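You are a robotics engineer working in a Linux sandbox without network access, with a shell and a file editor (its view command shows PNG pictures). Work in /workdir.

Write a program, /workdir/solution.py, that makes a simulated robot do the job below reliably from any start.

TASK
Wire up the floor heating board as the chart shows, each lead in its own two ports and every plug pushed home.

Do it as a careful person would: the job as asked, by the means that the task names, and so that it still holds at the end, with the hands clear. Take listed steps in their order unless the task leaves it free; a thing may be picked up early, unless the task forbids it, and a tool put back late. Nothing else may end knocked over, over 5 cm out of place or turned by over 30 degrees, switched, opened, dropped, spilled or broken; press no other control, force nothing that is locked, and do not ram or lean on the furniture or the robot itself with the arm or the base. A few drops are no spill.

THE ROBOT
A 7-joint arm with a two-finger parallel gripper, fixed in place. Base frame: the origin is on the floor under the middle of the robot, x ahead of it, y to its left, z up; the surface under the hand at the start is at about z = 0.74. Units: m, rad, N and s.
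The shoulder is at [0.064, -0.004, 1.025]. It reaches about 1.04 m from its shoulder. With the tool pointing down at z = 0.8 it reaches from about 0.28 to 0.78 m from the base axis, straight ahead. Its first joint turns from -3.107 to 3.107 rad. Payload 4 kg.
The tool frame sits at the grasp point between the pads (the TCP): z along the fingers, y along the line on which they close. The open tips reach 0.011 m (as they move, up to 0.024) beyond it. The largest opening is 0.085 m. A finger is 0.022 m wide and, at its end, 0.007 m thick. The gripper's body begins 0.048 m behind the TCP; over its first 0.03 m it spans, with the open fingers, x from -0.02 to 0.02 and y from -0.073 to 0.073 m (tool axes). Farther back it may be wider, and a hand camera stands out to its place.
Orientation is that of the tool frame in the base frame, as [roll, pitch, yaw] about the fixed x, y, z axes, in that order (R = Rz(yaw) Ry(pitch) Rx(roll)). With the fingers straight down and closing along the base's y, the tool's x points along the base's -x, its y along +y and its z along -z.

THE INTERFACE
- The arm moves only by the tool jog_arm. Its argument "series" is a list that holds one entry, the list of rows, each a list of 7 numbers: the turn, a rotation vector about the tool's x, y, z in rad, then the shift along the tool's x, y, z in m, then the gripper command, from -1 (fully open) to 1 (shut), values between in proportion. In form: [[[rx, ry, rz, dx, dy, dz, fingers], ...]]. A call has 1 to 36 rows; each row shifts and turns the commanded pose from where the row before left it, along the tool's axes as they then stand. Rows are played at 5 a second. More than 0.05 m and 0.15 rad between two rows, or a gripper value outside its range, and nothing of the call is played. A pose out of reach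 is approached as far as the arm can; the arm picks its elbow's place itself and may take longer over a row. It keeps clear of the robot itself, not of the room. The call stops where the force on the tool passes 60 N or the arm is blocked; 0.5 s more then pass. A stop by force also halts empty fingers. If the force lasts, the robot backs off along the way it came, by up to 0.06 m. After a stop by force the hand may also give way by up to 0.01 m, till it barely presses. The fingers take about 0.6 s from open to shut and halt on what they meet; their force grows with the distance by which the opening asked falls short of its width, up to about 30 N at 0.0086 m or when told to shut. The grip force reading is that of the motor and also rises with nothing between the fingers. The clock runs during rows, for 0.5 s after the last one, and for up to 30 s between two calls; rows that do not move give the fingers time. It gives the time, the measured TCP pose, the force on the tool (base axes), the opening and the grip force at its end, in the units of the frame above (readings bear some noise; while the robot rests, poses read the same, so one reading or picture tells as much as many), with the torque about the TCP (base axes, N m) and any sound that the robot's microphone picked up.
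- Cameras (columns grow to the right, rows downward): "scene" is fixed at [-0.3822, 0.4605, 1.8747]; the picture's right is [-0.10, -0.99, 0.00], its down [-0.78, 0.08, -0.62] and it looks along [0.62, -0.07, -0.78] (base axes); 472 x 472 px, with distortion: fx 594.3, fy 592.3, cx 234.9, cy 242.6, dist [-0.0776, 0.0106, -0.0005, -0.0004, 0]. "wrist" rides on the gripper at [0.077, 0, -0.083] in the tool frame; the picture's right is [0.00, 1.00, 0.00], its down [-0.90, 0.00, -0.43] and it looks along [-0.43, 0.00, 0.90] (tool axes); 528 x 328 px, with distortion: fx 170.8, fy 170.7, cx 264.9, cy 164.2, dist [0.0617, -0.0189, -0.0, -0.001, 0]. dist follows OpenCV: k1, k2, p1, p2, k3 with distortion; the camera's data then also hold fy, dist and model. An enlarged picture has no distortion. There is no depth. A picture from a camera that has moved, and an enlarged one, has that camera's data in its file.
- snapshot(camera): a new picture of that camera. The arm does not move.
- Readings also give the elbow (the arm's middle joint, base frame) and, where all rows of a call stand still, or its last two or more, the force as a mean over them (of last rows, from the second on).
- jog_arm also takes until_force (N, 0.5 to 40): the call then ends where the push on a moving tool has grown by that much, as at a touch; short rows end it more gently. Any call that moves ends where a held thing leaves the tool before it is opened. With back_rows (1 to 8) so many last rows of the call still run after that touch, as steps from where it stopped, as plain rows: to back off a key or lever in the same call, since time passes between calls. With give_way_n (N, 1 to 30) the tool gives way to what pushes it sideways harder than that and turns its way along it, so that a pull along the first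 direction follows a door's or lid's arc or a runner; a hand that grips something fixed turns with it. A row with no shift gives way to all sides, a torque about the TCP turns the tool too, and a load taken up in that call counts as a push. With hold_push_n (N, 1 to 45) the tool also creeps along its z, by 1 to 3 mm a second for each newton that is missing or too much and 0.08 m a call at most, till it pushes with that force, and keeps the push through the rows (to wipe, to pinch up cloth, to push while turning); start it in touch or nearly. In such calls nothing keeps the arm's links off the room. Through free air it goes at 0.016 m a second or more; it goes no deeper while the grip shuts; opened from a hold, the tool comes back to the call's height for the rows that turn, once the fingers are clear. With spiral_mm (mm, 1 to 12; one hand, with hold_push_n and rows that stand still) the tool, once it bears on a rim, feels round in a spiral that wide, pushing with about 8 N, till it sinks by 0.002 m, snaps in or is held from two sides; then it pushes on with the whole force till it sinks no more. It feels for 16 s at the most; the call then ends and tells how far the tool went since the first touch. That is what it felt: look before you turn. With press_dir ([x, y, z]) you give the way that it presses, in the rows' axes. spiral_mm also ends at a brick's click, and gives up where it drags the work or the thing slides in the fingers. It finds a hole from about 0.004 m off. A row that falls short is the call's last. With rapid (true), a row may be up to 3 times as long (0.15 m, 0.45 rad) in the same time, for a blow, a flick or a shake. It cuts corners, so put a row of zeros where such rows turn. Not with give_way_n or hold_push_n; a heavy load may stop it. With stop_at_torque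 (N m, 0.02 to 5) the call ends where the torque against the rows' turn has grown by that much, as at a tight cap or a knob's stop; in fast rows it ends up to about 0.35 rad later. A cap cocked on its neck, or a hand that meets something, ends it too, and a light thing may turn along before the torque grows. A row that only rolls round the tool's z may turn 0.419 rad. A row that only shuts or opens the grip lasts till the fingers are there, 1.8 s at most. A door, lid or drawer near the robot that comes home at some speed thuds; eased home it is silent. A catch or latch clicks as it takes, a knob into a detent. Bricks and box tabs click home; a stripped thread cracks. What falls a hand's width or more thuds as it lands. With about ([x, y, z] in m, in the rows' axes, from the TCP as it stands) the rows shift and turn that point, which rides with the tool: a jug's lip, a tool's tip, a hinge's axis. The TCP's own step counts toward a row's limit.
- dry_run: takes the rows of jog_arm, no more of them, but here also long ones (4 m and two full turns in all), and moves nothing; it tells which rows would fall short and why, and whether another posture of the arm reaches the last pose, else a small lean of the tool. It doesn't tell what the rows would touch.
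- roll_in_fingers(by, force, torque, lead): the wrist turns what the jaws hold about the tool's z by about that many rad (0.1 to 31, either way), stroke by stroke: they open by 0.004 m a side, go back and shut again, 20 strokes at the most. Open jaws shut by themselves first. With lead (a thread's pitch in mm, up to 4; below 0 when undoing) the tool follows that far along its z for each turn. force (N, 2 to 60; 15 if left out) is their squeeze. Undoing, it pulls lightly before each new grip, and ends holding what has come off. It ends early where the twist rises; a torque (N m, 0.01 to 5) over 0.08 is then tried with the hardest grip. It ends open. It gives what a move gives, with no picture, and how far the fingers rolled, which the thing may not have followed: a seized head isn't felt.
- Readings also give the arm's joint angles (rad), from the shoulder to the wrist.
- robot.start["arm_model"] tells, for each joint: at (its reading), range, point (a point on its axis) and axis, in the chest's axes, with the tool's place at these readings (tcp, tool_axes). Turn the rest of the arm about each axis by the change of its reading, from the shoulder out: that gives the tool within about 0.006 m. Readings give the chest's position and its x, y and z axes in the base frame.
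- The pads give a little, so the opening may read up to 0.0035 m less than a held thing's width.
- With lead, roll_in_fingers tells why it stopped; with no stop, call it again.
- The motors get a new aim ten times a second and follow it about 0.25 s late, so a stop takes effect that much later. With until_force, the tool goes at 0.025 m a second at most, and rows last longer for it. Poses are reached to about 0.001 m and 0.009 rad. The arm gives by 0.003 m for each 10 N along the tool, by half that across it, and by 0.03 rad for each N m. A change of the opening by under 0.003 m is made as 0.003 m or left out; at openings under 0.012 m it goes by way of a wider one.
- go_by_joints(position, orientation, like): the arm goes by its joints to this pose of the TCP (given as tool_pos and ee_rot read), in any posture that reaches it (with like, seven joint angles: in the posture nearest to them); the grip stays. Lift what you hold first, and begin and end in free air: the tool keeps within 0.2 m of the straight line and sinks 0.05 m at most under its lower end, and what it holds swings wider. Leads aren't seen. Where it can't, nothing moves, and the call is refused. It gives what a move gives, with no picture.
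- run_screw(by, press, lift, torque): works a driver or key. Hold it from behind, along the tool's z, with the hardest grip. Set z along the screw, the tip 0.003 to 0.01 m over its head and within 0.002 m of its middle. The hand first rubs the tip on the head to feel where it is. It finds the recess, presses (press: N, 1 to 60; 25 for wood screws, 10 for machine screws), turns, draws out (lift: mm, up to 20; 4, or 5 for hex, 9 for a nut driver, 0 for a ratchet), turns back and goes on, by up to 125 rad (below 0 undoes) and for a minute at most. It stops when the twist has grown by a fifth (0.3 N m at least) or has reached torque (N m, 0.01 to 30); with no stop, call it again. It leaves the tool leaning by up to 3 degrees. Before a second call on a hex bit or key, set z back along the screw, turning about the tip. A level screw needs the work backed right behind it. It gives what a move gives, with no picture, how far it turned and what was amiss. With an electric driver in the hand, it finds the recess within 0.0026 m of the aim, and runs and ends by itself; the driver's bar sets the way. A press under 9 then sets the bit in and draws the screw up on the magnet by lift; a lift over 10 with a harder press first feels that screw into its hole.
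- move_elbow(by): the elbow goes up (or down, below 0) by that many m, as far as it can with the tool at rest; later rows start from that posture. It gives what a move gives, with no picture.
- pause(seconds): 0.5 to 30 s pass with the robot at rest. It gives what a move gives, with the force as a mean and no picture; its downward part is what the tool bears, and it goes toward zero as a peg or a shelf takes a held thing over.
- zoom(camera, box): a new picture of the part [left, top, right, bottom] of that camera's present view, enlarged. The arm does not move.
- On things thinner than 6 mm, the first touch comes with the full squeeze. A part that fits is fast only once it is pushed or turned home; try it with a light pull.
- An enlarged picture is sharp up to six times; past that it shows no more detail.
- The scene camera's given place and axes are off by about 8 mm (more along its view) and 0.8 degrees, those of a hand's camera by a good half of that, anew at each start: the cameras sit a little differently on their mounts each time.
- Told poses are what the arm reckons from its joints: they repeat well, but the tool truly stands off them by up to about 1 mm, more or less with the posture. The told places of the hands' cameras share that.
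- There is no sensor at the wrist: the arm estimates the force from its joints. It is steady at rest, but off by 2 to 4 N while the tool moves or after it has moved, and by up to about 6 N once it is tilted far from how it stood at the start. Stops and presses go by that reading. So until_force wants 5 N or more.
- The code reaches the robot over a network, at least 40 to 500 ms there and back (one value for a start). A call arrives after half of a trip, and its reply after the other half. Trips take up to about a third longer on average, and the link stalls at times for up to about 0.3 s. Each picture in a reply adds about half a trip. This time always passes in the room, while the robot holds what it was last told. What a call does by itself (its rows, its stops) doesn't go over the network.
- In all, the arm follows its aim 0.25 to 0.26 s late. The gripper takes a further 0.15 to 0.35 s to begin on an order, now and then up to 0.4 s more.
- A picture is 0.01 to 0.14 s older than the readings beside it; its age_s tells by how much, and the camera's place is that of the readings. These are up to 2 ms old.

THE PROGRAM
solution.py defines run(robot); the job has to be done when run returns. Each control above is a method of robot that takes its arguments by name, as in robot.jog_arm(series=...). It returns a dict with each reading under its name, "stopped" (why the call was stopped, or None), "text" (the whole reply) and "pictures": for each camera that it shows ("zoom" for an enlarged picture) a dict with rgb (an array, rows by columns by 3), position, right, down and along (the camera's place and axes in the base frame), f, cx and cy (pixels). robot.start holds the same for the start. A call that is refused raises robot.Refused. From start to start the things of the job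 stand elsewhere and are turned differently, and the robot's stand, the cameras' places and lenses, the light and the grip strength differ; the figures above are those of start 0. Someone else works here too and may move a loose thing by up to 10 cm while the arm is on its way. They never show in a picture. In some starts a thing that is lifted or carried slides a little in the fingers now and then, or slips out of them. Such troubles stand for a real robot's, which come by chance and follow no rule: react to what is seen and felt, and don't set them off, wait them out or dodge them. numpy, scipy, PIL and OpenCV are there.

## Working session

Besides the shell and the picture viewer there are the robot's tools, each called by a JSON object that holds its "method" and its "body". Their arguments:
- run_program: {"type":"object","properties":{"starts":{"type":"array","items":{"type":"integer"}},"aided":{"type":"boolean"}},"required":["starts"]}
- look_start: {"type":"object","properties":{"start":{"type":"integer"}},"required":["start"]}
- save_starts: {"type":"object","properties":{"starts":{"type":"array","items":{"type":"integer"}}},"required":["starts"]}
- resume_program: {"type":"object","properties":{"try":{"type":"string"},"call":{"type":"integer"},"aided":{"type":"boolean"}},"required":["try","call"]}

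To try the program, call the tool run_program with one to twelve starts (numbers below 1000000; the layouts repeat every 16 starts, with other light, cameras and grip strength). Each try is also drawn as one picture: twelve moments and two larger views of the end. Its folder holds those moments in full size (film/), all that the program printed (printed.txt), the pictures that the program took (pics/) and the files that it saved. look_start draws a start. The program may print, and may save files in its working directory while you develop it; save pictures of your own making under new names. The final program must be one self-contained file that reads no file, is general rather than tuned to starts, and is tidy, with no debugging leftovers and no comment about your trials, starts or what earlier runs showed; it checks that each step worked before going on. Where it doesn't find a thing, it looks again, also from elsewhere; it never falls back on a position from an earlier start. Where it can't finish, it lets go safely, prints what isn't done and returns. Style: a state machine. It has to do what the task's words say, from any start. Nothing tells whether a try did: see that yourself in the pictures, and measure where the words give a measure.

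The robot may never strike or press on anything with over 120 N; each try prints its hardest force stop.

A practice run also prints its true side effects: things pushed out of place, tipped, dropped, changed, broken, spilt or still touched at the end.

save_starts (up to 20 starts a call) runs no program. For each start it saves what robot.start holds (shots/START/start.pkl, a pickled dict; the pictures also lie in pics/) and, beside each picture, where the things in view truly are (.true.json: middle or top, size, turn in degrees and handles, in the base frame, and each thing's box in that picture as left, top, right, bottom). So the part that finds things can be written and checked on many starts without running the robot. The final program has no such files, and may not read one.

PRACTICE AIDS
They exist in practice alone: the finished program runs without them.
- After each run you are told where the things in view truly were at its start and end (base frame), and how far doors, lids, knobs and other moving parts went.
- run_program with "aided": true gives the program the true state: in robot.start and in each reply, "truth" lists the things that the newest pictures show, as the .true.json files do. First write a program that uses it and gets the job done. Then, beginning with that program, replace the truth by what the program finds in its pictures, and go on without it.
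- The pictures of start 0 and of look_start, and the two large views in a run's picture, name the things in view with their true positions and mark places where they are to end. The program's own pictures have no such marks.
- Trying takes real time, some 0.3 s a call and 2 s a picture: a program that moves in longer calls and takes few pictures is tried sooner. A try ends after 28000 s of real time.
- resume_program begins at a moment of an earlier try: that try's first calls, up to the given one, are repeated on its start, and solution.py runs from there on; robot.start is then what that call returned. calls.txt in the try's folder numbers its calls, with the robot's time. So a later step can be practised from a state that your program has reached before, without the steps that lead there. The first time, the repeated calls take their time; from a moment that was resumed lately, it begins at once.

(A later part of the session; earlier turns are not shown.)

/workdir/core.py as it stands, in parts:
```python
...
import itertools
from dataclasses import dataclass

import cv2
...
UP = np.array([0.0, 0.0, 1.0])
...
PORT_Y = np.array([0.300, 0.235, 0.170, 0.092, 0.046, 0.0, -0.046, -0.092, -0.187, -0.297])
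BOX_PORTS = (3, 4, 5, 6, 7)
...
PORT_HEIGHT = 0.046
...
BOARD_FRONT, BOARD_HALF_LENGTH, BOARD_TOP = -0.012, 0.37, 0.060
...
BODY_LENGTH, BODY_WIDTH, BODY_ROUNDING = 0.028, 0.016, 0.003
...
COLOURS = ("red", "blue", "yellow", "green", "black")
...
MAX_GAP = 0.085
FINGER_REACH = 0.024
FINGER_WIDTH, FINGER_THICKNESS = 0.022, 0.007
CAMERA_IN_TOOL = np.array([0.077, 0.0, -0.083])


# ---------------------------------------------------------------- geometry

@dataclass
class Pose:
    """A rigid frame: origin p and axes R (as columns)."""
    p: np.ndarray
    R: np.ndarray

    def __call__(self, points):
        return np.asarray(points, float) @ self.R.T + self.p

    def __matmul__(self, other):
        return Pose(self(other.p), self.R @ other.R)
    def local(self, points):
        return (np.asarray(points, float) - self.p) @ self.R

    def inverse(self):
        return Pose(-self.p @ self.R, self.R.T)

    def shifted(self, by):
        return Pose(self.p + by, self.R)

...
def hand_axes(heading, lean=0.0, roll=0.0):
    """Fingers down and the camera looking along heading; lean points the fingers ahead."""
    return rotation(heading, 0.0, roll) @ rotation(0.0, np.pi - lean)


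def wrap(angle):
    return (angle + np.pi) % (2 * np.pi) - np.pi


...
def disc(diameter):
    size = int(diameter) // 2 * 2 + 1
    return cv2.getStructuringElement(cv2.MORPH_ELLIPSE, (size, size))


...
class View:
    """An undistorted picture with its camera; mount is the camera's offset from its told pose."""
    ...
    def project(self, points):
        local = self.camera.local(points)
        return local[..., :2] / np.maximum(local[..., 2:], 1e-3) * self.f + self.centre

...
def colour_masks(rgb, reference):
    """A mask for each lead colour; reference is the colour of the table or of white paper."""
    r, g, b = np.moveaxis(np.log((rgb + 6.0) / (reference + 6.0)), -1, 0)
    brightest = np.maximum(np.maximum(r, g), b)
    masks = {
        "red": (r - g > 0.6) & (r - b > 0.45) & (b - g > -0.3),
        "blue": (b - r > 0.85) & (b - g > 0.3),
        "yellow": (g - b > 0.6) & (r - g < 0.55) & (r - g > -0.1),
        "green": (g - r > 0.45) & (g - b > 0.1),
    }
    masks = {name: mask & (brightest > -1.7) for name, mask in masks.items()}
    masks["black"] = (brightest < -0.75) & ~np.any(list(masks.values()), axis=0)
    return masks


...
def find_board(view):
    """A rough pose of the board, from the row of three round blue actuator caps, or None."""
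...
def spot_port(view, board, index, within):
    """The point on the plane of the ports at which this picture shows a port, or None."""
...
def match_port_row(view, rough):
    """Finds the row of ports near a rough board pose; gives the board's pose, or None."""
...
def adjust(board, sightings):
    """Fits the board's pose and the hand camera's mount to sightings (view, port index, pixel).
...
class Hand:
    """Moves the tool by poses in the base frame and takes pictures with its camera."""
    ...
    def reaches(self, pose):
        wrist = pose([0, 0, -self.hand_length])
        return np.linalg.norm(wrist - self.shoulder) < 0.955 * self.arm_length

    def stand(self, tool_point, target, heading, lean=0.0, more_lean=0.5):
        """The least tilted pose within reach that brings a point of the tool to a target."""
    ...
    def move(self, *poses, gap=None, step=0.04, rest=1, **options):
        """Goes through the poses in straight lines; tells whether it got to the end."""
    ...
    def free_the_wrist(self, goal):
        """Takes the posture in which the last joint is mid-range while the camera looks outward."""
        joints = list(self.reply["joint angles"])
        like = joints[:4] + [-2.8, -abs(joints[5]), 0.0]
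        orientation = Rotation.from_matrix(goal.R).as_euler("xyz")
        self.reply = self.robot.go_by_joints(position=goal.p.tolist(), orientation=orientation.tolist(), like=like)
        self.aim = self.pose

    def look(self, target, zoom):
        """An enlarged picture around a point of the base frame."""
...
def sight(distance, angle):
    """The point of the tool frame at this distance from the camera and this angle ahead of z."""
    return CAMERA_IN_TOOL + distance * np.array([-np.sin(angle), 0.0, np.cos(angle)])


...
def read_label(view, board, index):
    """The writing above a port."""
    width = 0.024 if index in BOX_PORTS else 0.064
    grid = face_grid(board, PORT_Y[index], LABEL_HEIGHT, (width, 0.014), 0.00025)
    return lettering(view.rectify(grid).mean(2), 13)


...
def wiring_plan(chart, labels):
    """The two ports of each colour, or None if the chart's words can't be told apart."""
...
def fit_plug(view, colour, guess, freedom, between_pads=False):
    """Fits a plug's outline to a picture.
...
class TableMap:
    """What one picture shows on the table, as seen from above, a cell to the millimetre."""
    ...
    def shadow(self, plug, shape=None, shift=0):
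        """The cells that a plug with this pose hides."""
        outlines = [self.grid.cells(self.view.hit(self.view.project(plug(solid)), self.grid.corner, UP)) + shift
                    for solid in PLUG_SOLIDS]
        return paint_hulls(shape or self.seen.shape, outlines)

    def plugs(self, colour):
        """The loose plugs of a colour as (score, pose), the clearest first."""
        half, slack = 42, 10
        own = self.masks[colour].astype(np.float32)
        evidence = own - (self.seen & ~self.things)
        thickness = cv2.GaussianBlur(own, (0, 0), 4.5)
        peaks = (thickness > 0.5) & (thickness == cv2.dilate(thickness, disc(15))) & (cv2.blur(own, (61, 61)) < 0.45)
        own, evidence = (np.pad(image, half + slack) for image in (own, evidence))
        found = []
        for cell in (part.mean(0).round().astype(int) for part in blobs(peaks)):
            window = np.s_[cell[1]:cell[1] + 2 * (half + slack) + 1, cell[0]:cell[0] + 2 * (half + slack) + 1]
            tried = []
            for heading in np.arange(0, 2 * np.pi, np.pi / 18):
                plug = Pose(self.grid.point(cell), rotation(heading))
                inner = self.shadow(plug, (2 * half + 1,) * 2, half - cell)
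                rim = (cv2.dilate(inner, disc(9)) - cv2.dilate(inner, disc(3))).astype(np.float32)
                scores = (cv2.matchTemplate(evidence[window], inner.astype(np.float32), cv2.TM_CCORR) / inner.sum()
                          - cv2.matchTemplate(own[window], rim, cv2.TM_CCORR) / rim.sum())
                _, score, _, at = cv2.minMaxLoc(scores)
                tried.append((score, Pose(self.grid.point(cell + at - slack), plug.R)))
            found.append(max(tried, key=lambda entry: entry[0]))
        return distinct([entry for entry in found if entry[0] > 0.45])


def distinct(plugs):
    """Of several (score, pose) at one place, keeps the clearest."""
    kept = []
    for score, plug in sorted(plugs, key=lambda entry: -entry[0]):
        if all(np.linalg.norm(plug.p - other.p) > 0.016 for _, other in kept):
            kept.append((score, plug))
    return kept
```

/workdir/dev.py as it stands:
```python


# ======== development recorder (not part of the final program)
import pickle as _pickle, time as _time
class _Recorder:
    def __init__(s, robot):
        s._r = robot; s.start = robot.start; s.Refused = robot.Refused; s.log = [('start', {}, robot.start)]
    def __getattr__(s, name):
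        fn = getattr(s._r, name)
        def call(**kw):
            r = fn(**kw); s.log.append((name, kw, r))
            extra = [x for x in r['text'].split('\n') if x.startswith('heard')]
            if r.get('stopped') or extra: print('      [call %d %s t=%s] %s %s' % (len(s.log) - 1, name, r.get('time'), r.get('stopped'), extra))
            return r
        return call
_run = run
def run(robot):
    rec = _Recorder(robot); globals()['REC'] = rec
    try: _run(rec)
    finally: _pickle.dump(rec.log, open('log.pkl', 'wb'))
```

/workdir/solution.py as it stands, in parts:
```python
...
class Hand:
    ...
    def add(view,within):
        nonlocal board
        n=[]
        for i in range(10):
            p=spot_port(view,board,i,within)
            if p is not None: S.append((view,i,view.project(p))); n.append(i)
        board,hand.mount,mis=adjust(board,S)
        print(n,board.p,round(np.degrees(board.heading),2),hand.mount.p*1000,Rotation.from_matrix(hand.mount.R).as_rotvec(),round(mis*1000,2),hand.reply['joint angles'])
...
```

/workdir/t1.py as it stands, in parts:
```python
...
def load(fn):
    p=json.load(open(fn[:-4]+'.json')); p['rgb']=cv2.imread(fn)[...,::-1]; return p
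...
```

View /workdir/start0/pics/000_scene.png

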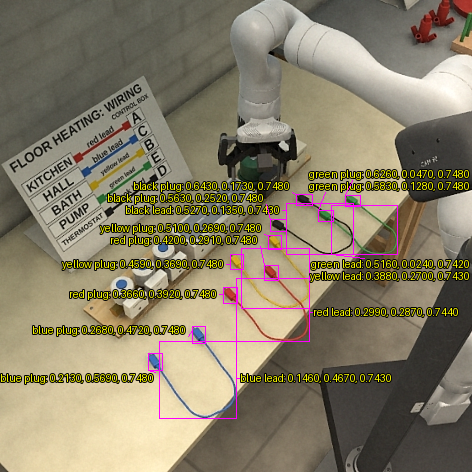

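View /workdir/v/a.png

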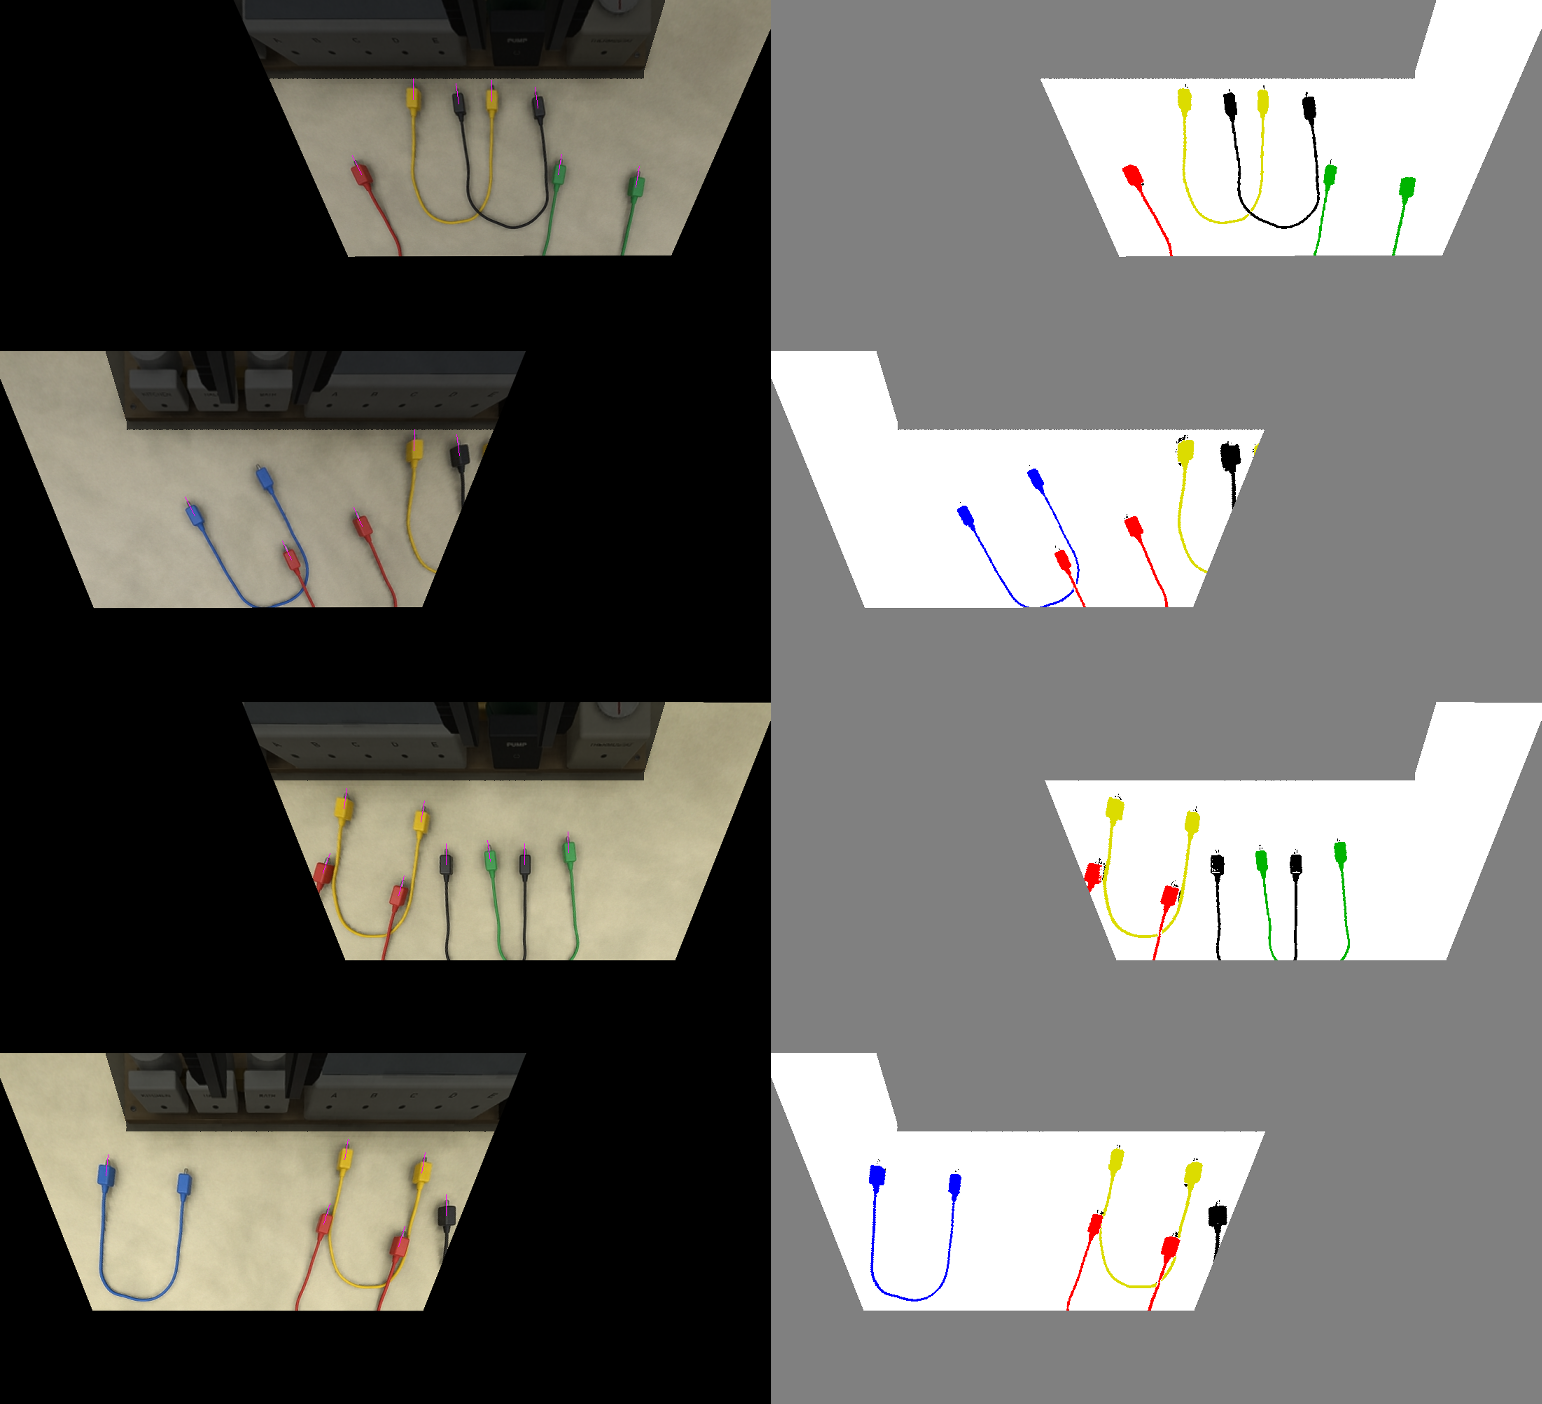

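```bash
cd /workdir; python - <<'E'
s=open('p1.py').read()
s=s.replace('"blue": (b - r > 0.85) & (b - g > 0.3)','"blue": (b - r > 0.6) & (b - g > 0.22)')
open('p1.py','w').write(s)
s=open('p4.py').read()
s=s.replace("(thickness > 0.5)","(thickness > 0.45)").replace("entry[0] > 0.45","entry[0] > 0.35")
open('p4.py','w').write(s)
E
cat p1.py p2.py p3.py p4.py > core.py; python t5.py runs/007_start1 runs/007_start6 | grep -v '^[0-9]' | awk '{print $1,$2,$NF}' | tr '\n' ';'; echo
python - <<'E'
import pickle,json,numpy as np
from core import *
np.set_printoptions(precision=3,suppress=True,linewidth=170)
for s in range(16):
    st=pickle.load(open(f'shots/{s}/start.pkl','rb'))
    out=[]
    for cam in ('scene','wrist'):
        b=find_board(View(st['pictures'][cam])); out.append(None if b is None else (b.p.round(3),round(np.degrees(b.heading))))
    print(s,out, st['tool_pos'])
print(st['arm_model'])
print(json.load(open('shots/0/pics/000_scene.true.json')))
E
```

```text
red 0.67 1.0;yellow 0.61 1.0;yellow 0.6 1.0;green 0.62 1.0;green 0.52 1.0;black 0.7 0.97;black 0.68 1.0;red 0.61 1.0;red 0.58 0.93;blue 0.61 1.0;blue 0.6 1.0;yellow 0.71 1.0;black 0.73 0.96;red 0.65 1.0;red 0.52 0.68;yellow 0.68 1.0;yellow 0.66 1.0;green 0.65 1.0;green 0.59 1.0;black 0.63 0.96;black 0.58 0.97;red 0.68 1.0;red 0.55 1.0;blue 0.69 1.0;blue 0.64 1.0;yellow 0.68 1.0;yellow 0.67 1.0;black 0.73 0.97;
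0 [(array([0.527, 0.38 , 0.786]), 45), (array([0.535, 0.388, 0.786]), 45)] [0.4294, 0.333, 1.0721]
1 [(array([0.627, 0.405, 0.786]), 44), None] [0.3096, 0.3403, 1.0878]
2 [(array([0.59 , 0.365, 0.786]), 44), None] [0.3271, 0.3231, 1.0337]
3 [(array([0.442, 0.414, 0.786]), 45), None] [0.0927, 0.3641, 1.1086]
4 [None, (array([0.57 , 0.34 , 0.786]), 45)] [0.4237, 0.1788, 1.1149]
5 [(array([0.567, 0.261, 0.786]), 45), (array([0.58 , 0.28 , 0.786]), 46)] [0.2277, 0.3994, 1.0777]
6 [(array([0.455, 0.497, 0.786]), 44), (array([0.47 , 0.449, 0.786]), 45)] [0.2716, 0.2603, 1.1261]
7 [(array([0.586, 0.264, 0.786]), 46), (array([0.57 , 0.272, 0.786]), 45)] [0.2293, 0.3985, 1.0413]
8 [(array([0.561, 0.34 , 0.786]), 45), (array([0.575, 0.344, 0.786]), 44)] [0.4775, 0.2603, 1.0265]
9 [(array([0.508, 0.317, 0.786]), 45), (array([0.498, 0.34 , 0.786]), 44)] [0.3182, 0.3416, 1.0684]
10 [(array([0.515, 0.316, 0.786]), 45), (array([0.506, 0.343, 0.786]), 44)] [0.4094, 0.2106, 1.1121]
11 [(array([0.567, 0.421, 0.786]), 45), None] [0.1854, 0.4203, 1.0424]
12 [(array([0.488, 0.439, 0.786]), 45), None] [0.4567, 0.0434, 1.1041]
13 [(array([0.465, 0.422, 0.786]), 46), (array([0.466, 0.454, 0.786]), 45)] [0.2927, 0.2359, 1.1262]
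14 [(array([0.475, 0.395, 0.786]), 46), None] [0.4109, 0.1092, 1.1056]
15 [(array([0.463, 0.381, 0.786]), 45), None] [0.4406, 0.1322, 1.0363]
{'at': [-0.40457, 0.42795, -1.07722, 1.58703, 0.38415, 1.35734, 2.42548], 'range': [[-3.05433, 3.05433], [-2.19911, 2.19911], [-3.05433, 3.05433], [0.03491, 2.53073], [-3.05433, 3.05433], [-2.04204, 2.04204], [-3.05433, 3.05433]], 'point': [[0.06, 0.0, -0.1284], [0.0579, -0.0049, 0.0], [0.1356, -0.0452, 0.1914], [0.2124, -0.0748, 0.3852], [0.3624, 0.0639, 0.3434], [0.4403, 0.1321, 0.3211], [0.4404, 0.1322, 0.1536]], 'axis': [[0.0, 0.0, 1.0], [0.3937, 0.9192, 0.0], [-0.3815, 0.1634, -0.9098], [-0.5501, 0.7509, 0.3655], [-0.7366, -0.6424, 0.2113], [-0.6574, 0.7535, -0.0008], [-0.0009, 0.0003, 1.0]], 'slides': [False, False, False, False, False, False, False], 'tcp': [0.4405, 0.1322, 0.0116], 'tool_axes': [[-1.0, -0.0012, -0.0009], [-0.0012, 1.0, -0.0003], [0.0009, -0.0003, -1.0]]}
{'time_s': 0.0, 'things': [{'name': 'red lead', 'centre': [0.299, 0.287, 0.744], 'corners': [[0.401, 0.28, 0.748], [0.348, 0.38, 0.748], [0.243, 0.307, 0.742], [0.272, 0.229, 0.744]], 'top_z': 0.748, 'box': [236, 278, 309, 341]}, {'name': 'red plug', 'centre': [0.366, 0.392, 0.748], 'size': [0.016, 0.016, 0.048], 'yaw': -57.0, 'tilt': 90, 'foot_top_z': [0.74, 0.756], 'box': [223, 287, 237, 303]}, {'name': 'red plug', 'centre': [0.42, 0.291, 0.748], 'size': [0.016, 0.016, 0.048], 'yaw': -60.0, 'tilt': 90, 'foot_top_z': [0.74, 0.756], 'box': [264, 265, 278, 280]}, {'name': 'blue lead', 'centre': [0.146, 0.467, 0.743], 'corners': [[0.249, 0.461, 0.748], [0.194, 0.559, 0.748], [0.081, 0.474, 0.742], [0.12, 0.408, 0.742]], 'top_z': 0.748, 'box': [159, 341, 236, 418]}, {'name': 'blue plug', 'centre': [0.213, 0.569, 0.748], 'size': [0.016, 0.016, 0.048], 'yaw': -60.0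, 'tilt': 90, 'foot_top_z': [0.74, 0.756], 'box': [148, 353, 162, 370]}, {'name': 'blue plug', 'centre': [0.268, 0.472, 0.748], 'size': [0.016, 0.016, 0.048], 'yaw': -60.0, 'tilt': 90, 'foot_top_z': [0.74, 0.756], 'box': [192, 326, 205, 343]}, {'name': 'yellow lead', 'centre': [0.388, 0.27, 0.743], 'corners': [[0.491, 0.259, 0.748], [0.439, 0.359, 0.748], [0.324, 0.275, 0.742], [0.354, 0.213, 0.742]], 'top_z': 0.748, 'box': [241, 248, 309, 308]}, {'name': 'yellow plug', 'centre': [0.459, 0.369, 0.748], 'size': [0.016, 0.016, 0.048], 'yaw': -63.0, 'tilt': 90, 'foot_top_z': [0.74, 0.756], 'box': [230, 254, 243, 269]}, {'name': 'yellow plug', 'centre': [0.51, 0.269, 0.748], 'size': [0.016, 0.016, 0.048], 'yaw': -62.0, 'tilt': 90, 'foot_top_z': [0.74, 0.756], 'box': [268, 235, 281, 249]}, {'name': 'green lead', 'centre': [0.516, 0.024, 0.742], 'corners': [[0.609, 0.033, 0.748], [0.566, 0.114, 0.749], [0.455, 0.028, 0.738], [0.489, -0.037, 0.735]], 'top_z': 0.749, 'box': [331, 205, 397, 254]}, {'name': 'green plug', 'centre': [0.583, 0.128, 0.748], 'size': [0.016, 0.016, 0.048], 'yaw': -52.0, 'tilt': 89, 'foot_top_z': [0.74, 0.757], 'box': [318, 210, 333, 221]}, {'name': 'green plug', 'centre': [0.626, 0.047, 0.748], 'size': [0.016, 0.016, 0.048], 'yaw': -52.0, 'tilt': 90, 'foot_top_z': [0.74, 0.756], 'box': [345, 195, 360, 206]}, {'name': 'black lead', 'centre': [0.527, 0.135, 0.743], 'corners': [[0.517, 0.071, 0.742], [0.628, 0.157, 0.748], [0.548, 0.236, 0.748], [0.464, 0.134, 0.742]], 'top_z': 0.748, 'box': [286, 203, 353, 254]}, {'name': 'black plug', 'centre': [0.563, 0.252, 0.748], 'size': [0.016, 0.016, 0.048], 'yaw': -44.0, 'tilt': 90, 'foot_top_z': [0.74, 0.756], 'box': [270, 219, 286, 231]}, {'name': 'black plug', 'centre': [0.643, 0.173, 0.748], 'size': [0.016, 0.016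, 0.048], 'yaw': -44.0, 'tilt': 90, 'foot_top_z': [0.74, 0.756], 'box': [296, 194, 312, 205]}]}
```

```bash
cd /workdir; cat > p5.py <<'E'


# ---------------------------------------------------------------- planning

def seat(board, port, back=0.0):
    """The pose of a plug that is home in a port, or stands back from there."""
    return Pose(board([-BODY_LENGTH / 2 - back, PORT_Y[port], 0.0]), board.R)


def hand_points(gap):
    """Points that fill the outline of the fingers, their links and the camera (tool frame)."""
    levels = ((FINGER_REACH, 0.0, 0.011, gap / 2 + 0.007), (-0.008, 0.0, 0.0135, gap / 2 + 0.014),
              (-0.016, 0.0, 0.0195, gap / 2 + 0.014), (-0.027, 0.0, 0.0195, gap / 2 + 0.032),
              (-0.070, 0.0, 0.0195, 0.068), (-0.065, 0.075, 0.025, 0.045))
    return np.array([[middle + x, y, z] for z, middle, deep, wide in levels
                     for x in np.linspace(-deep, deep, 5) for y in np.linspace(-wide, wide, 13)])


def clear_of_board(tool, board, ports):
    """Whether the hand can come down to this pose beside the board and the plugs in these ports."""
    x, y, z = board.local(tool(hand_points(GRASP_GAP))).T
    front = np.where(z < 0.018 - PORT_HEIGHT, BOARD_FRONT, -0.003)
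    hits = (x > front) & (np.abs(y) < BOARD_HALF_LENGTH) & (z < BOARD_TOP + 0.004)
    for port in ports:
        hits |= (x > -0.045) & (np.abs(y - PORT_Y[port]) < 0.012) & (z < 0.012)
    return not hits.any()


def holding(plug, lean, roll=0.0, clearance=LOW_GRIP):
    """The tool pose that holds a plug with the lowest corner of the tips this far above its underside."""
    height = clearance - BODY_WIDTH / 2 + FINGER_WIDTH / 2 * np.sin(lean) + GRASP_GAP / 2 * abs(np.sin(roll))
    axes = hand_axes(plug.heading, lean, roll)
    return Pose(plug([-GRIP_BEHIND, 0.0, 0.0]) + height * UP - axes @ [0.0, 0.0, FINGER_REACH], axes)


# ---------------------------------------------------------------- the job

class State(Enum):
    FIND_BOARD = auto()
    MEASURE_PORTS = auto()
    READ_CHART = auto()
    SURVEY = auto()
    INSPECT = auto()
    GRASP = auto()
    CARRY = auto()
    AIM = auto()
    PUSH = auto()
    RELEASE = auto()
    CHECK_PLUG = auto()
    SET_DOWN = auto()
    CHECK_ALL = auto()
    WITHDRAW = auto()
    DONE = auto()


class Job:
    """Each state has a method of its name, which does the step, checks it and gives the next state."""

    def __init__(self, robot):
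        self.robot, self.hand = robot, Hand(robot)
        self.board = None
        self.sightings, self.labels = [], {}
        self.wiring = {}
        self.home = set()
        self.tries = Counter()
        self.colour = self.port = self.plug = self.grip = self.lean = self.tool = None

    def run(self):
        state = State.FIND_BOARD
        while state is not State.DONE:
            dbg('--', state.name, self.colour, self.port, 't', self.hand.reply['time'])
            state = getattr(self, state.name.lower())()

    # ------------------------------------------------------------ helpers

    @property
    def table(self):
        return self.board.p[2] - PORT_HEIGHT

    def rise(self, height, gap=None):
        """Goes straight up until the finger tips are at least this high."""
        missing = height - self.hand.aim([0, 0, FINGER_REACH])[2]
        if missing > 0.002:
            self.hand.move(self.hand.aim.shifted(missing * UP), gap=gap, step=0.03, rest=0)

    def look_at(self, target, heading, lean, distance, angle, zoom, gap=None):
        """Takes the empty hand's camera over the board or the table, and a picture from there."""
        pose = self.hand.stand(sight(distance, angle), target, heading, lean)
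        self.rise(self.board.p[2] + TRAVEL_HEIGHT)
        if pose is not None:
            self.hand.move(pose, gap=gap)
        return self.hand.look(target, zoom)

    def measure(self, view, within):
        """Adds the ports that a picture shows to the fit of the board and the camera's mount."""
        points = {port: spot_port(view, self.board, port, within) for port in range(len(PORT_Y))}
        self.sightings += [(view, port, view.project(point)) for port, point in points.items() if point is not None]
        self.board, self.hand.mount, misfit = adjust(self.board, self.sightings)
        return misfit

    def map_table(self, view, centre, size):
        return TableMap(view, self.board, centre, size, [seat(self.board, port) for port in self.home])

    def loose_plugs(self, table, colour):
        fits = [fit_plug(table.view, colour, plug, LYING) for _, plug in table.plugs(colour)]
        return [(support, plug) for plug, support in fits if support > 0.4]

    def open_ports(self, colour):
        return [port for port in self.wiring[colour] if port not in self.home]

    def plan_grasp(self, plug, port, clearance=LOW_GRIP):
        """The lean and the tool pose with which a plug can be both picked up and pushed home."""
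        target = seat(self.board, port, -0.02)
        for roll, lean in itertools.product((0.0, 0.08, -0.08, 0.16, -0.16, 0.24, -0.24), GRASP_LEANS):
            tool = holding(plug, lean, roll, clearance)
            if (self.hand.reaches(tool) and self.hand.reaches(holding(target, lean))
                    and clear_of_board(tool, self.board, self.home)):
                return lean, tool
        return None

    def carrying(self, plug):
        """The tool pose that brings the held plug to a pose."""
        return plug @ self.grip.inverse()

    def held(self):
        return 0.0135 < self.hand.reply["finger_gap"] < 0.0175

    def stands_back(self):
        """How far the held plug is from home, by the arm's reckoning."""
        return -seat(self.board, self.port).local(self.hand.pose(self.grip.p))[0]

    # ------------------------------------------------------------ states

    def find_board(self):
        hand, pictures = self.hand, self.robot.start["pictures"]
        hand.move(Pose(hand.pose.p * [1, 1, 0] + LOOKOUT_Z * UP, hand.pose.R))
        for camera in ("scene", "wrist"):
            self.board = find_board(View(pictures[camera]))
            if self.board is not None:
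                hand.free_the_wrist(Pose(self.board([-0.2, 0, 0]) * [1, 1, 0] + LOOKOUT_Z * UP, hand_axes(self.board.heading)))
                view = self.look_at(self.board.p, self.board.heading, 0.45, 0.33, 0.38, 1.15)
                self.board = match_port_row(view, self.board)
                if self.board is not None:
                    self.measure(view, 0.012)
                    return State.MEASURE_PORTS
        return State.WITHDRAW

    def measure_ports(self):
        for y, turn, ports in ((0.235, 0, (0, 1, 2)), (0.15, 0.6, ()), (0.05, -0.6, ()), (0.0, 0, BOX_PORTS),
                               (-0.05, 0.6, ()), (-0.14, -0.6, ()), (-0.245, 0, (8, 9))):
            stance = (0.0, 0.23, 0.85, 2.6) if turn else (0.5, 0.25, 0.47, 3.4)
            view = self.look_at(self.board([0, y, 0]), self.board.heading + turn, *stance, gap=MAX_GAP)
            misfit = self.measure(view, 0.010)
            self.labels.update({port: view for port in ports})
        dbg('board', self.board.p, np.degrees(self.board.heading), self.hand.mount.p * 1000, misfit * 1000, len(self.sightings))
        return State.READ_CHART if misfit < 0.0005 and len(self.sightings) >= 20 else State.WITHDRAW

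    def read_chart(self):
        labels = [read_label(self.labels[port], self.board, port) for port in range(len(PORT_Y))]
        for y, zoom in ((0.0, 1.4), (0.12, 1.4), (-0.12, 1.4), (0.0, 1.1)):
            view = self.look_at(self.board([0.27, y, 0.09]), self.board.heading, 0.6, 0.40, 0.15, zoom, gap=GRASP_GAP)
            chart = read_chart(view, self.board)
            self.wiring = chart and wiring_plan(chart, labels)
            dbg(self.wiring)
            if self.wiring:
                return State.SURVEY
        return State.WITHDRAW

    def survey(self):
        wanted = [colour for colour in COLOURS if self.open_ports(colour)]
        if not wanted:
            return State.CHECK_ALL
        self.tries["survey"] += 1
        if self.tries["survey"] > 16:
            return State.WITHDRAW
        side = np.sign(self.board.local(self.hand.pose.p)[1]) or 1
        plugs = {colour: [] for colour in wanted}
        for x, y in ((-0.15, 0.18), (-0.15, -0.18), (-0.2, -0.4), (-0.25, 0.0), (-0.2, 0.4)):
            spot = self.board([x, side * y, -PORT_HEIGHT])
            table = self.map_table(self.look_at(spot, self.board.heading, 0.0, 0.33, 0.06, 1.6, GRASP_GAP), spot, (0.8, 0.5))
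            for colour in wanted:
                plugs[colour] = distinct(plugs[colour] + self.loose_plugs(table, colour))
            if all(len(plugs[colour]) >= len(self.open_ports(colour)) for colour in wanted):
                break
        options = []
        for colour in wanted:
            ports = self.open_ports(colour)
            found = sorted((plug for _, plug in plugs[colour][:len(ports)]), key=lambda plug: -self.board.local(plug.p)[1])
            dbg(colour, [(self.board.local(p.p)[:2].round(3), round(np.degrees(wrap(p.heading - self.board.heading))), round(s, 2)) for s, p in plugs[colour]])
            if len(found) < len(ports):
                continue
            places = np.array([self.board.local(plug.p) for plug in found])
            first = -1 if places[:, 1].mean() > PORT_Y[ports].mean() else 0
            options.append((len(ports) - places[:, 0].max() + self.tries[colour], colour, ports[first], found[first]))
        if not options:
            return State.WITHDRAW
        _, self.colour, self.port, self.plug = min(options, key=lambda option: option[0])
        return State.INSPECT

    def inspect(self):
        view = self.look_at(self.plug.p, self.plug.heading, 0.0, 0.225, 0.0, 3.0, GRASP_GAP)
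        table = self.map_table(view, self.plug.p, (0.26, 0.26))
        near = [plug for _, plug in self.loose_plugs(table, self.colour) if np.linalg.norm(plug.p - self.plug.p) < 0.02]
        if not near:
            return State.SURVEY
        self.plug = near[0]
        x, y, _ = np.moveaxis(self.plug.local(table.grid.points()), -1, 0)
        others = table.things & (cv2.dilate(table.shadow(self.plug), disc(5)) == 0)
        others = cv2.morphologyEx(others.astype(np.uint8), cv2.MORPH_OPEN, disc(3)) > 0
        footprint = (np.abs(x + GRIP_BEHIND) < FINGER_WIDTH / 2 + 0.002) & (np.abs(y) < GRASP_GAP / 2 + FINGER_THICKNESS + 0.002)
        crowd = (others & footprint).sum()
        dbg('plug', self.plug.p, np.degrees(self.plug.heading) - 90, 'crowd', crowd)
        plan = self.plan_grasp(self.plug, self.port, HIGH_GRIP if crowd > 8 else LOW_GRIP)
        if plan is None:
            self.tries[self.colour] += 1
            return State.SURVEY
        self.lean, self.tool = plan
        return State.GRASP

    def grasp(self):
        hand = self.hand
        above = self.tool.shifted((self.board.p[2] + TRAVEL_HEIGHT - self.table) * UP)
        hand.move(above, self.tool.shifted(0.03 * UP), step=0.03)
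        plug, support = fit_plug(hand.look(self.plug.p, 3.4), self.colour, self.plug, LYING)
        dbg('hover', self.plug.local(plug.p) * 1000, np.degrees(wrap(plug.heading - self.plug.heading)), support, 'lean', self.lean)
        if support < 0.4 or np.linalg.norm(plug.p - self.plug.p) > 0.003:
            return State.SURVEY
        if not hand.move(self.tool, step=0.01, until_force=7):
            self.tries[self.colour] += 1
            return State.SURVEY
        hand.move(gap=0.0, rest=2)
        dbg('gap', hand.reply['finger_gap'], (hand.pose.p - self.tool.p) * 1000)
        if not self.held():
            hand.move(gap=GRASP_GAP)
            self.tries[self.colour] += 1
            return State.SURVEY
        self.grip = Pose(hand.pose.local(self.plug.p) * [1, 0, 1], hand_axes(0.0, self.lean).T)
        return State.CARRY

    def carry(self):
        hand = self.hand
        lifted = Pose(self.plug.p * [1, 1, 0] + (self.board.p[2] + CARRY_HEIGHT) * UP, self.plug.R)
        before = seat(self.board, self.port, AIM_BACK)
        over = seat(self.board, self.port, AIM_BACK + 0.016).shifted(CARRY_HEIGHT * UP)
        arrived = hand.move(hand.aim.shifted(lifted.p - self.plug.p), self.carrying(over), self.carrying(before), step=0.02, rest=2)
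        dbg('gap', hand.reply['finger_gap'], 'F', hand.force, (hand.pose.p - hand.aim.p) * 1000, hand.reply['joint angles'])
        if not self.held():
            hand.move(gap=GRASP_GAP)
            return State.SURVEY
        return State.AIM if arrived else State.SET_DOWN

    def aim(self):
        hand = self.hand
        expected = hand.pose @ self.grip
        view = hand.look(expected([0.012, 0, 0]), 3.4)
        plug, support = fit_plug(view, self.colour, expected, IN_HAND, between_pads=True)
        hole = spot_port(view, self.board, self.port, 0.004)
        slip = expected.inverse() @ plug
        dbg('in hand', slip.p * 1000, Rotation.from_matrix(slip.R).as_rotvec(), support, 'hole', None if hole is None else (self.board.local(hole) - [0, PORT_Y[self.port], 0]) * 1000)
        return State.PUSH

    def push(self):
        hand = self.hand
        rest = hand.force
        for back in (0.004, *np.arange(0.0, -0.03, -0.003)):
            hand.move(self.carrying(seat(self.board, self.port, back)), step=0.008, rest=2)
            force = (rest - hand.force) @ self.board.R
            dbg('push', round(back * 1000), round(self.stands_back() * 1000, 1), force.round(1), (self.board.local(hand.pose(self.grip.p)) - [0, PORT_Y[self.port], 0])[1:] * 1000)
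            if "snap" in hand.reply["text"] or force[0] > 46:
                return State.RELEASE
            if back > 0 and self.stands_back() > 0.0075:
                hand.move(self.carrying(seat(self.board, self.port, AIM_BACK)), step=0.01)
                return State.SET_DOWN
        return State.RELEASE

    def release(self):
        hand = self.hand
        hand.move(self.carrying(seat(self.board, self.port, self.stands_back())), step=0.01)
        hand.move(gap=GRASP_GAP)
        hand.move(hand.aim.shifted(-0.004 * self.board.R[:, 0]), rest=0)
        return State.CHECK_PLUG

    def check_plug(self):
        home = seat(self.board, self.port)
        view = self.look_at(home.p, self.board.heading, 0.15, 0.21, 0.0, 3.0)
        plug, support = fit_plug(view, self.colour, home, IN_PORT)
        dbg('seated', home.local(plug.p) * 1000, support)
        if support > 0.4 and home.local(plug.p)[0] > -0.0015:
            self.home.add(self.port)
        return State.SURVEY

    def set_down(self):
        hand = self.hand
        spot = Pose(self.board([-0.11, PORT_Y[self.port], BODY_WIDTH / 2 - PORT_HEIGHT]), self.board.R)
        hand.move(self.carrying(spot.shifted(0.03 * UP)), step=0.02)
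        hand.move(self.carrying(spot), step=0.01, until_force=6)
        hand.move(gap=GRASP_GAP)
        self.tries[self.colour] += 1
        return State.SURVEY

    def check_all(self):
        return State.WITHDRAW

    def withdraw(self):
        self.hand.move(gap=GRASP_GAP)
        self.rise(LOOKOUT_Z - 0.1)
        print('home', sorted(self.home))
        return State.DONE


def run(robot):
    Job(robot).run()
E
python - <<'E'
s=open('/workdir/p1.py').read()
s=s.replace("from dataclasses import dataclass\n","from collections import Counter\nfrom dataclasses import dataclass\nfrom enum import Enum, auto\n")
s=s.replace("""CAMERA_IN_TOOL = np.array([0.077, 0.0, -0.083])
""","""CAMERA_IN_TOOL = np.array([0.077, 0.0, -0.083])

# How the work is done.  Heights are those over the ports, grips those of the tips over the table.
LOOKOUT_Z = 1.12
TRAVEL_HEIGHT, CARRY_HEIGHT = 0.075, 0.026
GRASP_GAP, GRIP_BEHIND = 0.027, 0.004
LOW_GRIP, HIGH_GRIP = 0.0015, 0.005
GRASP_LEANS = (0.2, 0.28, 0.36, 0.44, 0.52)
AIM_BACK = 0.030

# How far a plug may be off its expected pose: shifts along, and turns about, its own axes.
LYING = np.array([0.005, 0.005, 0.0002, 0.002, 0.002, 0.2])
IN_HAND = np.array([0.003, 0.0005, 0.002, 0.005, 0.1, 0.01])
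IN_PORT = np.array([0.005, 0.001, 0.0003, 0.02, 0.01, 0.02])
""")
open('/workdir/p1.py','w').write(s)
s=open('/workdir/dev.py').read()
s+="""np.set_printoptions(precision=4,suppress=True,linewidth=190)
def dbg(*a): print('[%d]' % (len(REC.log)-1), *a)
"""
open('/workdir/dev.py','w').write(s)
E
cat > mk.sh <<'E'
#!/bin/bash
cd /workdir; cat p1.py p2.py p3.py p4.py p5.py > core.py; cat core.py dev.py > solution.py; python -c "import solution"
E
chmod +x mk.sh; ./mk.sh
```

```text
(no output)
```

{"method": "run_program", "body": {"starts": [0]}}

```text
start 0: the program ran to its end; ended at 259 s after 155 calls; force stops 0; side effects: none; picture: runs/008_start0/film.png
truly, at the start (base frame, m): red lead middle [0.299, 0.287, 0.744]; red plug middle [0.366, 0.392, 0.748], turned -57.0 degrees; red plug middle [0.42, 0.291, 0.748], turned -60.0 degrees; blue lead middle [0.146, 0.467, 0.743]; blue plug middle [0.213, 0.569, 0.748], turned -60.0 degrees; blue plug middle [0.268, 0.472, 0.748], turned -60.0 degrees; yellow lead middle [0.388, 0.27, 0.743]; yellow plug middle [0.459, 0.369, 0.748], turned -63.0 degrees; yellow plug middle [0.51, 0.269, 0.748], turned -62.0 degrees; green lead middle [0.516, 0.024, 0.742]; green plug middle [0.583, 0.128, 0.748], turned -52.0 degrees; green plug middle [0.626, 0.047, 0.748], turned -52.0 degrees; black lead middle [0.527, 0.135, 0.743]; black plug middle [0.563, 0.252, 0.748], turned -44.0 degrees; black plug middle [0.643, 0.173, 0.748], turned -44.0 degrees
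truly, at the end (base frame, m): red lead middle [0.299, 0.303, 0.744]; red plug middle [0.366, 0.393, 0.748], turned -59.0 degrees; red plug middle [0.411, 0.339, 0.748], turned -50.0 degrees; blue lead middle [0.146, 0.467, 0.743]; blue plug middle [0.213, 0.569, 0.748], turned -60.0 degrees; blue plug middle [0.268, 0.472, 0.748], turned -60.0 degrees; yellow lead middle [0.377, 0.373, 0.763]; yellow plug middle [0.407, 0.492, 0.785], turned -45.0 degrees; yellow plug middle [0.495, 0.404, 0.785], turned -45.0 degrees; green lead middle [0.516, 0.024, 0.742]; green plug middle [0.583, 0.128, 0.748], turned -52.0 degrees; green plug middle [0.626, 0.047, 0.748], turned -52.0 degrees; black lead middle [0.527, 0.135, 0.743]; black plug middle [0.563, 0.252, 0.748], turned -44.0 degrees; black plug middle [0.643, 0.173, 0.748], turned -44.0 degrees
), (array([-0.112,  0.128]), -16, np.float64(1.0))]
[127] blue [(array([-0.096,  0.362]), -15, np.float64(1.0)), (array([-0.126,  0.254]), -15, np.float64(1.0))]
[127] green [(array([-0.147, -0.213]), -7, np.float64(1.0)), (array([-0.174, -0.3  ]), -9, np.float64(0.85))]
[127] black [(array([-0.073, -0.11 ]), 1, np.float64(0.98)), (array([-0.072, -0.223]), 0, np.float64(0.98))]
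[127] -- INSPECT black 9 t 208.8
[129] -- SURVEY black 9 t 213.1
[133] red [(array([-0.119,  0.059]), -7, np.float64(1.0)), (array([-0.113,  0.128]), -16, np.float64(1.0))]
[133] blue [(array([-0.096,  0.362]), -13, np.float64(1.0)), (array([-0.126,  0.254]), -15, np.float64(0.99))]
[133] green [(array([-0.147, -0.213]), -7, np.float64(1.0)), (array([-0.173, -0.3  ]), -8, np.float64(0.86))]
[133] black [(array([-0.072, -0.223]), 0, np.float64(0.98)), (array([-0.073, -0.111]), 1, np.float64(0.95))]
[133] -- INSPECT black 9 t 219.2
[135] -- SURVEY black 9 t 223.6
[139] red [(array([-0.118,  0.059]), -6, np.float64(1.0)), (array([-0.112,  0.129]), -16, np.float64(1.0))]
[139] blue [(array([-0.096,  0.362]), -14, np.float64(1.0)), (array([-0.126,  0.254]), -15, np.float64(0.99))]
[139] green [(array([-0.146, -0.213]), -7, np.float64(1.0)), (array([-0.173, -0.3  ]), -8, np.float64(0.87))]
[139] black [(array([-0.072, -0.223]), 0, np.float64(1.0)), (array([-0.073, -0.11 ]), 1, np.float64(0.92))]
[139] -- INSPECT black 9 t 229.6
[141] -- SURVEY black 9 t 233.6
[145] red [(array([-0.118,  0.059]), -7, np.float64(1.0)), (array([-0.113,  0.128]), -14, np.float64(1.0))]
[145] blue [(array([-0.096,  0.362]), -13, np.float64(1.0)), (array([-0.126,  0.254]), -14, np.float64(1.0))]
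[145] green [(array([-0.147, -0.213]), -7, np.float64(1.0)), (array([-0.174, -0.3  ]), -7, np.float64(0.87))]
[145] black [(array([-0.072, -0.223]), 1, np.float64(0.98)), (array([-0.073, -0.111]), 1, np.float64(0.97))]
[145] -- INSPECT black 9 t 239.6
[147] -- SURVEY black 9 t 244.4
[151] red [(array([-0.118,  0.059]), -7, np.float64(1.0)), (array([-0.113,  0.128]), -14, np.float64(1.0))]
[151] blue [(array([-0.096,  0.362]), -14, np.float64(1.0)), (array([-0.126,  0.254]), -15, np.float64(1.0))]
[151] green [(array([-0.146, -0.213]), -7, np.float64(1.0)), (array([-0.173, -0.3  ]), -8, np.float64(0.85))]
[151] black [(array([-0.072, -0.223]), 1, np.float64(1.0)), (array([-0.073, -0.11 ]), 1, np.float64(0.95))]
[151] -- INSPECT black 9 t 251.3
[153] -- SURVEY black 9 t 256.2
[153] -- WITHDRAW black 9 t 256.2
home [2, 4]
```

```bash
cd /workdir; grep -v -E '^\[[0-9]+\] (red|blue|yellow|green|black) ' runs/008_start0/printed.txt | head -75; ls runs/008_start0 runs/008_start0/film; ls runs/008_start0/pics | wc -l;  ls runs/008_start0/pics | grep png | head -40 | tr '\n' ' '
```

```text
[0] -- FIND_BOARD None None t 0.0
[4] -- MEASURE_PORTS None None t 16.9
[22] board [0.5374 0.3822 0.7855] 44.98215072339079 [-6.7993  0.6777  3.2227] 0.13540417436566957 36
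[22] -- READ_CHART None None t 41.1
[24] {'red': [0, 3], 'blue': [1, 5], 'yellow': [2, 4], 'green': [7, 8], 'black': [6, 9]}
[24] -- SURVEY None None t 44.8
[28] -- INSPECT yellow 2 t 51.9
[30] plug [0.4599 0.3696 0.7472] -62.6680307999924 crowd 0
[30] -- GRASP yellow 2 t 55.4
[32] hover [ 0.2391  0.0893 -0.192 ] -0.45359657118557917 1.0 lean 0.2
[34] gap 0.0161 [-0.884  -0.2086  0.4953]
[34] -- CARRY yellow 2 t 62.1
[35] gap 0.0161 F [-0.16 -0.23  0.77] [-0.8431 -0.3912  0.1345] [0.531, 0.916, -0.808, 1.611, -2.169, -0.838, -0.951]
[35] -- AIM yellow 2 t 65.8
[36] in hand [0.2923 0.0567 0.4221] [ 0.0004  0.0004 -0.0015] 1.0 hole [-0.     -0.3749 -0.2735]
[36] -- PUSH yellow 2 t 65.8
[37] push 4 6.5 [4.  1.2 1.3] [-0.5799 -1.1235]
[38] push 0 4.6 [8.5 1.2 0.1] [-0.4891 -0.7619]
[39] push -3 3.4 [11.4  3.  -0.5] [-0.2575 -0.8902]
      [call 40 jog_arm t=72.0] None ['heard: snap']
[40] push -6 -0.5 [ 9.2  1.6 -1. ] [-0.4167 -0.9714]
[40] -- RELEASE yellow 2 t 72.0
[43] -- CHECK_PLUG yellow 2 t 75.3
[46] seated [ 0.5554 -0.3135 -0.4602] 0.8554913294797688
[46] -- SURVEY yellow 2 t 78.1
[50] -- INSPECT yellow 4 t 84.4
[52] plug [0.5116 0.2726 0.7472] -83.3762537151357 crowd 0
[52] -- GRASP yellow 4 t 87.5
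[54] hover [ 0.6458  0.1012 -0.2357] 0.31498736257209436 1.0 lean 0.2
[56] gap 0.0161 [-0.6168 -0.3266 -0.0958]
[56] -- CARRY yellow 4 t 94.4
[57] gap 0.0161 F [-0.2  -0.35  0.15] [-0.489  -0.2745 -0.7944] [0.25, 0.927, -0.86, 1.648, -2.155, -0.815, -0.724]
[57] -- AIM yellow 4 t 97.9
[58] in hand [0.0568 0.5129 1.1477] [ 0.0003  0.0221 -0.0049] 1.0 hole [ 0.      0.0279 -0.2789]
[58] -- PUSH yellow 4 t 97.9
[59] push 4 7.1 [ 4.7  1.9 -0.4] [-0.3828 -0.9696]
[60] push 0 6.1 [11.5  1.2 -2.4] [-0.1222 -1.0159]
[61] push -3 5.0 [14.3  1.5 -3.9] [-0.334  -0.7526]
[62] push -6 4.2 [20.1  1.7 -4.4] [-0.3157 -0.6982]
      [call 63 jog_arm t=105.4] None ['heard: snap']
[63] push -9 -0.2 [18.1  1.3 -5.8] [-0.2434 -0.9526]
[63] -- RELEASE yellow 4 t 105.4
[66] -- CHECK_PLUG yellow 4 t 108.7
[69] seated [ 0.5153 -0.1709 -0.4607] 0.8497109826589595
[69] -- SURVEY yellow 4 t 111.5
[73] -- INSPECT black 9 t 118.0
[75] -- SURVEY black 9 t 120.8
[79] -- INSPECT black 9 t 127.0
[81] -- SURVEY black 9 t 131.2
[85] -- INSPECT black 9 t 137.3
[87] -- SURVEY black 9 t 141.3
[91] -- INSPECT black 9 t 147.4
[93] -- SURVEY black 9 t 151.7
[97] -- INSPECT black 9 t 157.6
[99] -- SURVEY black 9 t 161.7
[103] -- INSPECT black 9 t 167.9
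[105] -- SURVEY black 9 t 172.0
[109] -- INSPECT black 9 t 178.1
[111] -- SURVEY black 9 t 182.4
[115] -- INSPECT black 9 t 188.5
[117] -- SURVEY black 9 t 192.6
[121] -- INSPECT black 9 t 198.8
[123] -- SURVEY black 9 t 202.8
[127] -- INSPECT black 9 t 208.8
[129] -- SURVEY black 9 t 213.1
[133] -- INSPECT black 9 t 219.2
[135] -- SURVEY black 9 t 223.6
[139] -- INSPECT black 9 t 229.6
[141] -- SURVEY black 9 t 233.6
[145] -- INSPECT black 9 t 239.6
[147] -- SURVEY black 9 t 244.4
[151] -- INSPECT black 9 t 251.3
[153] -- SURVEY black 9 t 256.2
[153] -- WITHDRAW black 9 t 256.2
home [2, 4]
runs/008_start0:
calls.txt
film
film.png
log.pkl
pics
printed.txt
solution.py

runs/008_start0/film:
00_0s.png
01_27s.png
02_39s.png
03_58s.png
04_78s.png
05_98s.png
06_110s.png
07_137s.png
08_168s.png
09_199s.png
10_226s.png
11_259s.png
130
000_scene.png 000_wrist.png 005_zoom.png 007_zoom.png 010_zoom.png 014_zoom.png 017_zoom.png 020_zoom.png 023_zoom.png 027_zoom.png 030_zoom.png 032_zoom.png 035_zoom.png 037_zoom.png 040_zoom.png 045_zoom.png 057_zoom.png 059_zoom.png 062_zoom.png 064_zoom.png 067_zoom.png 072_zoom.png 085_zoom.png 087_zoom.png 090_zoom.png 092_zoom.png 094_zoom.png 097_zoom.png 099_zoom.png 101_zoom.png 104_zoom.png 106_zoom.png 108_zoom.png 111_zoom.png 113_zoom.png 115_zoom.png 118_zoom.png 120_zoom.png 122_zoom.png 125_zoom.png 
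```

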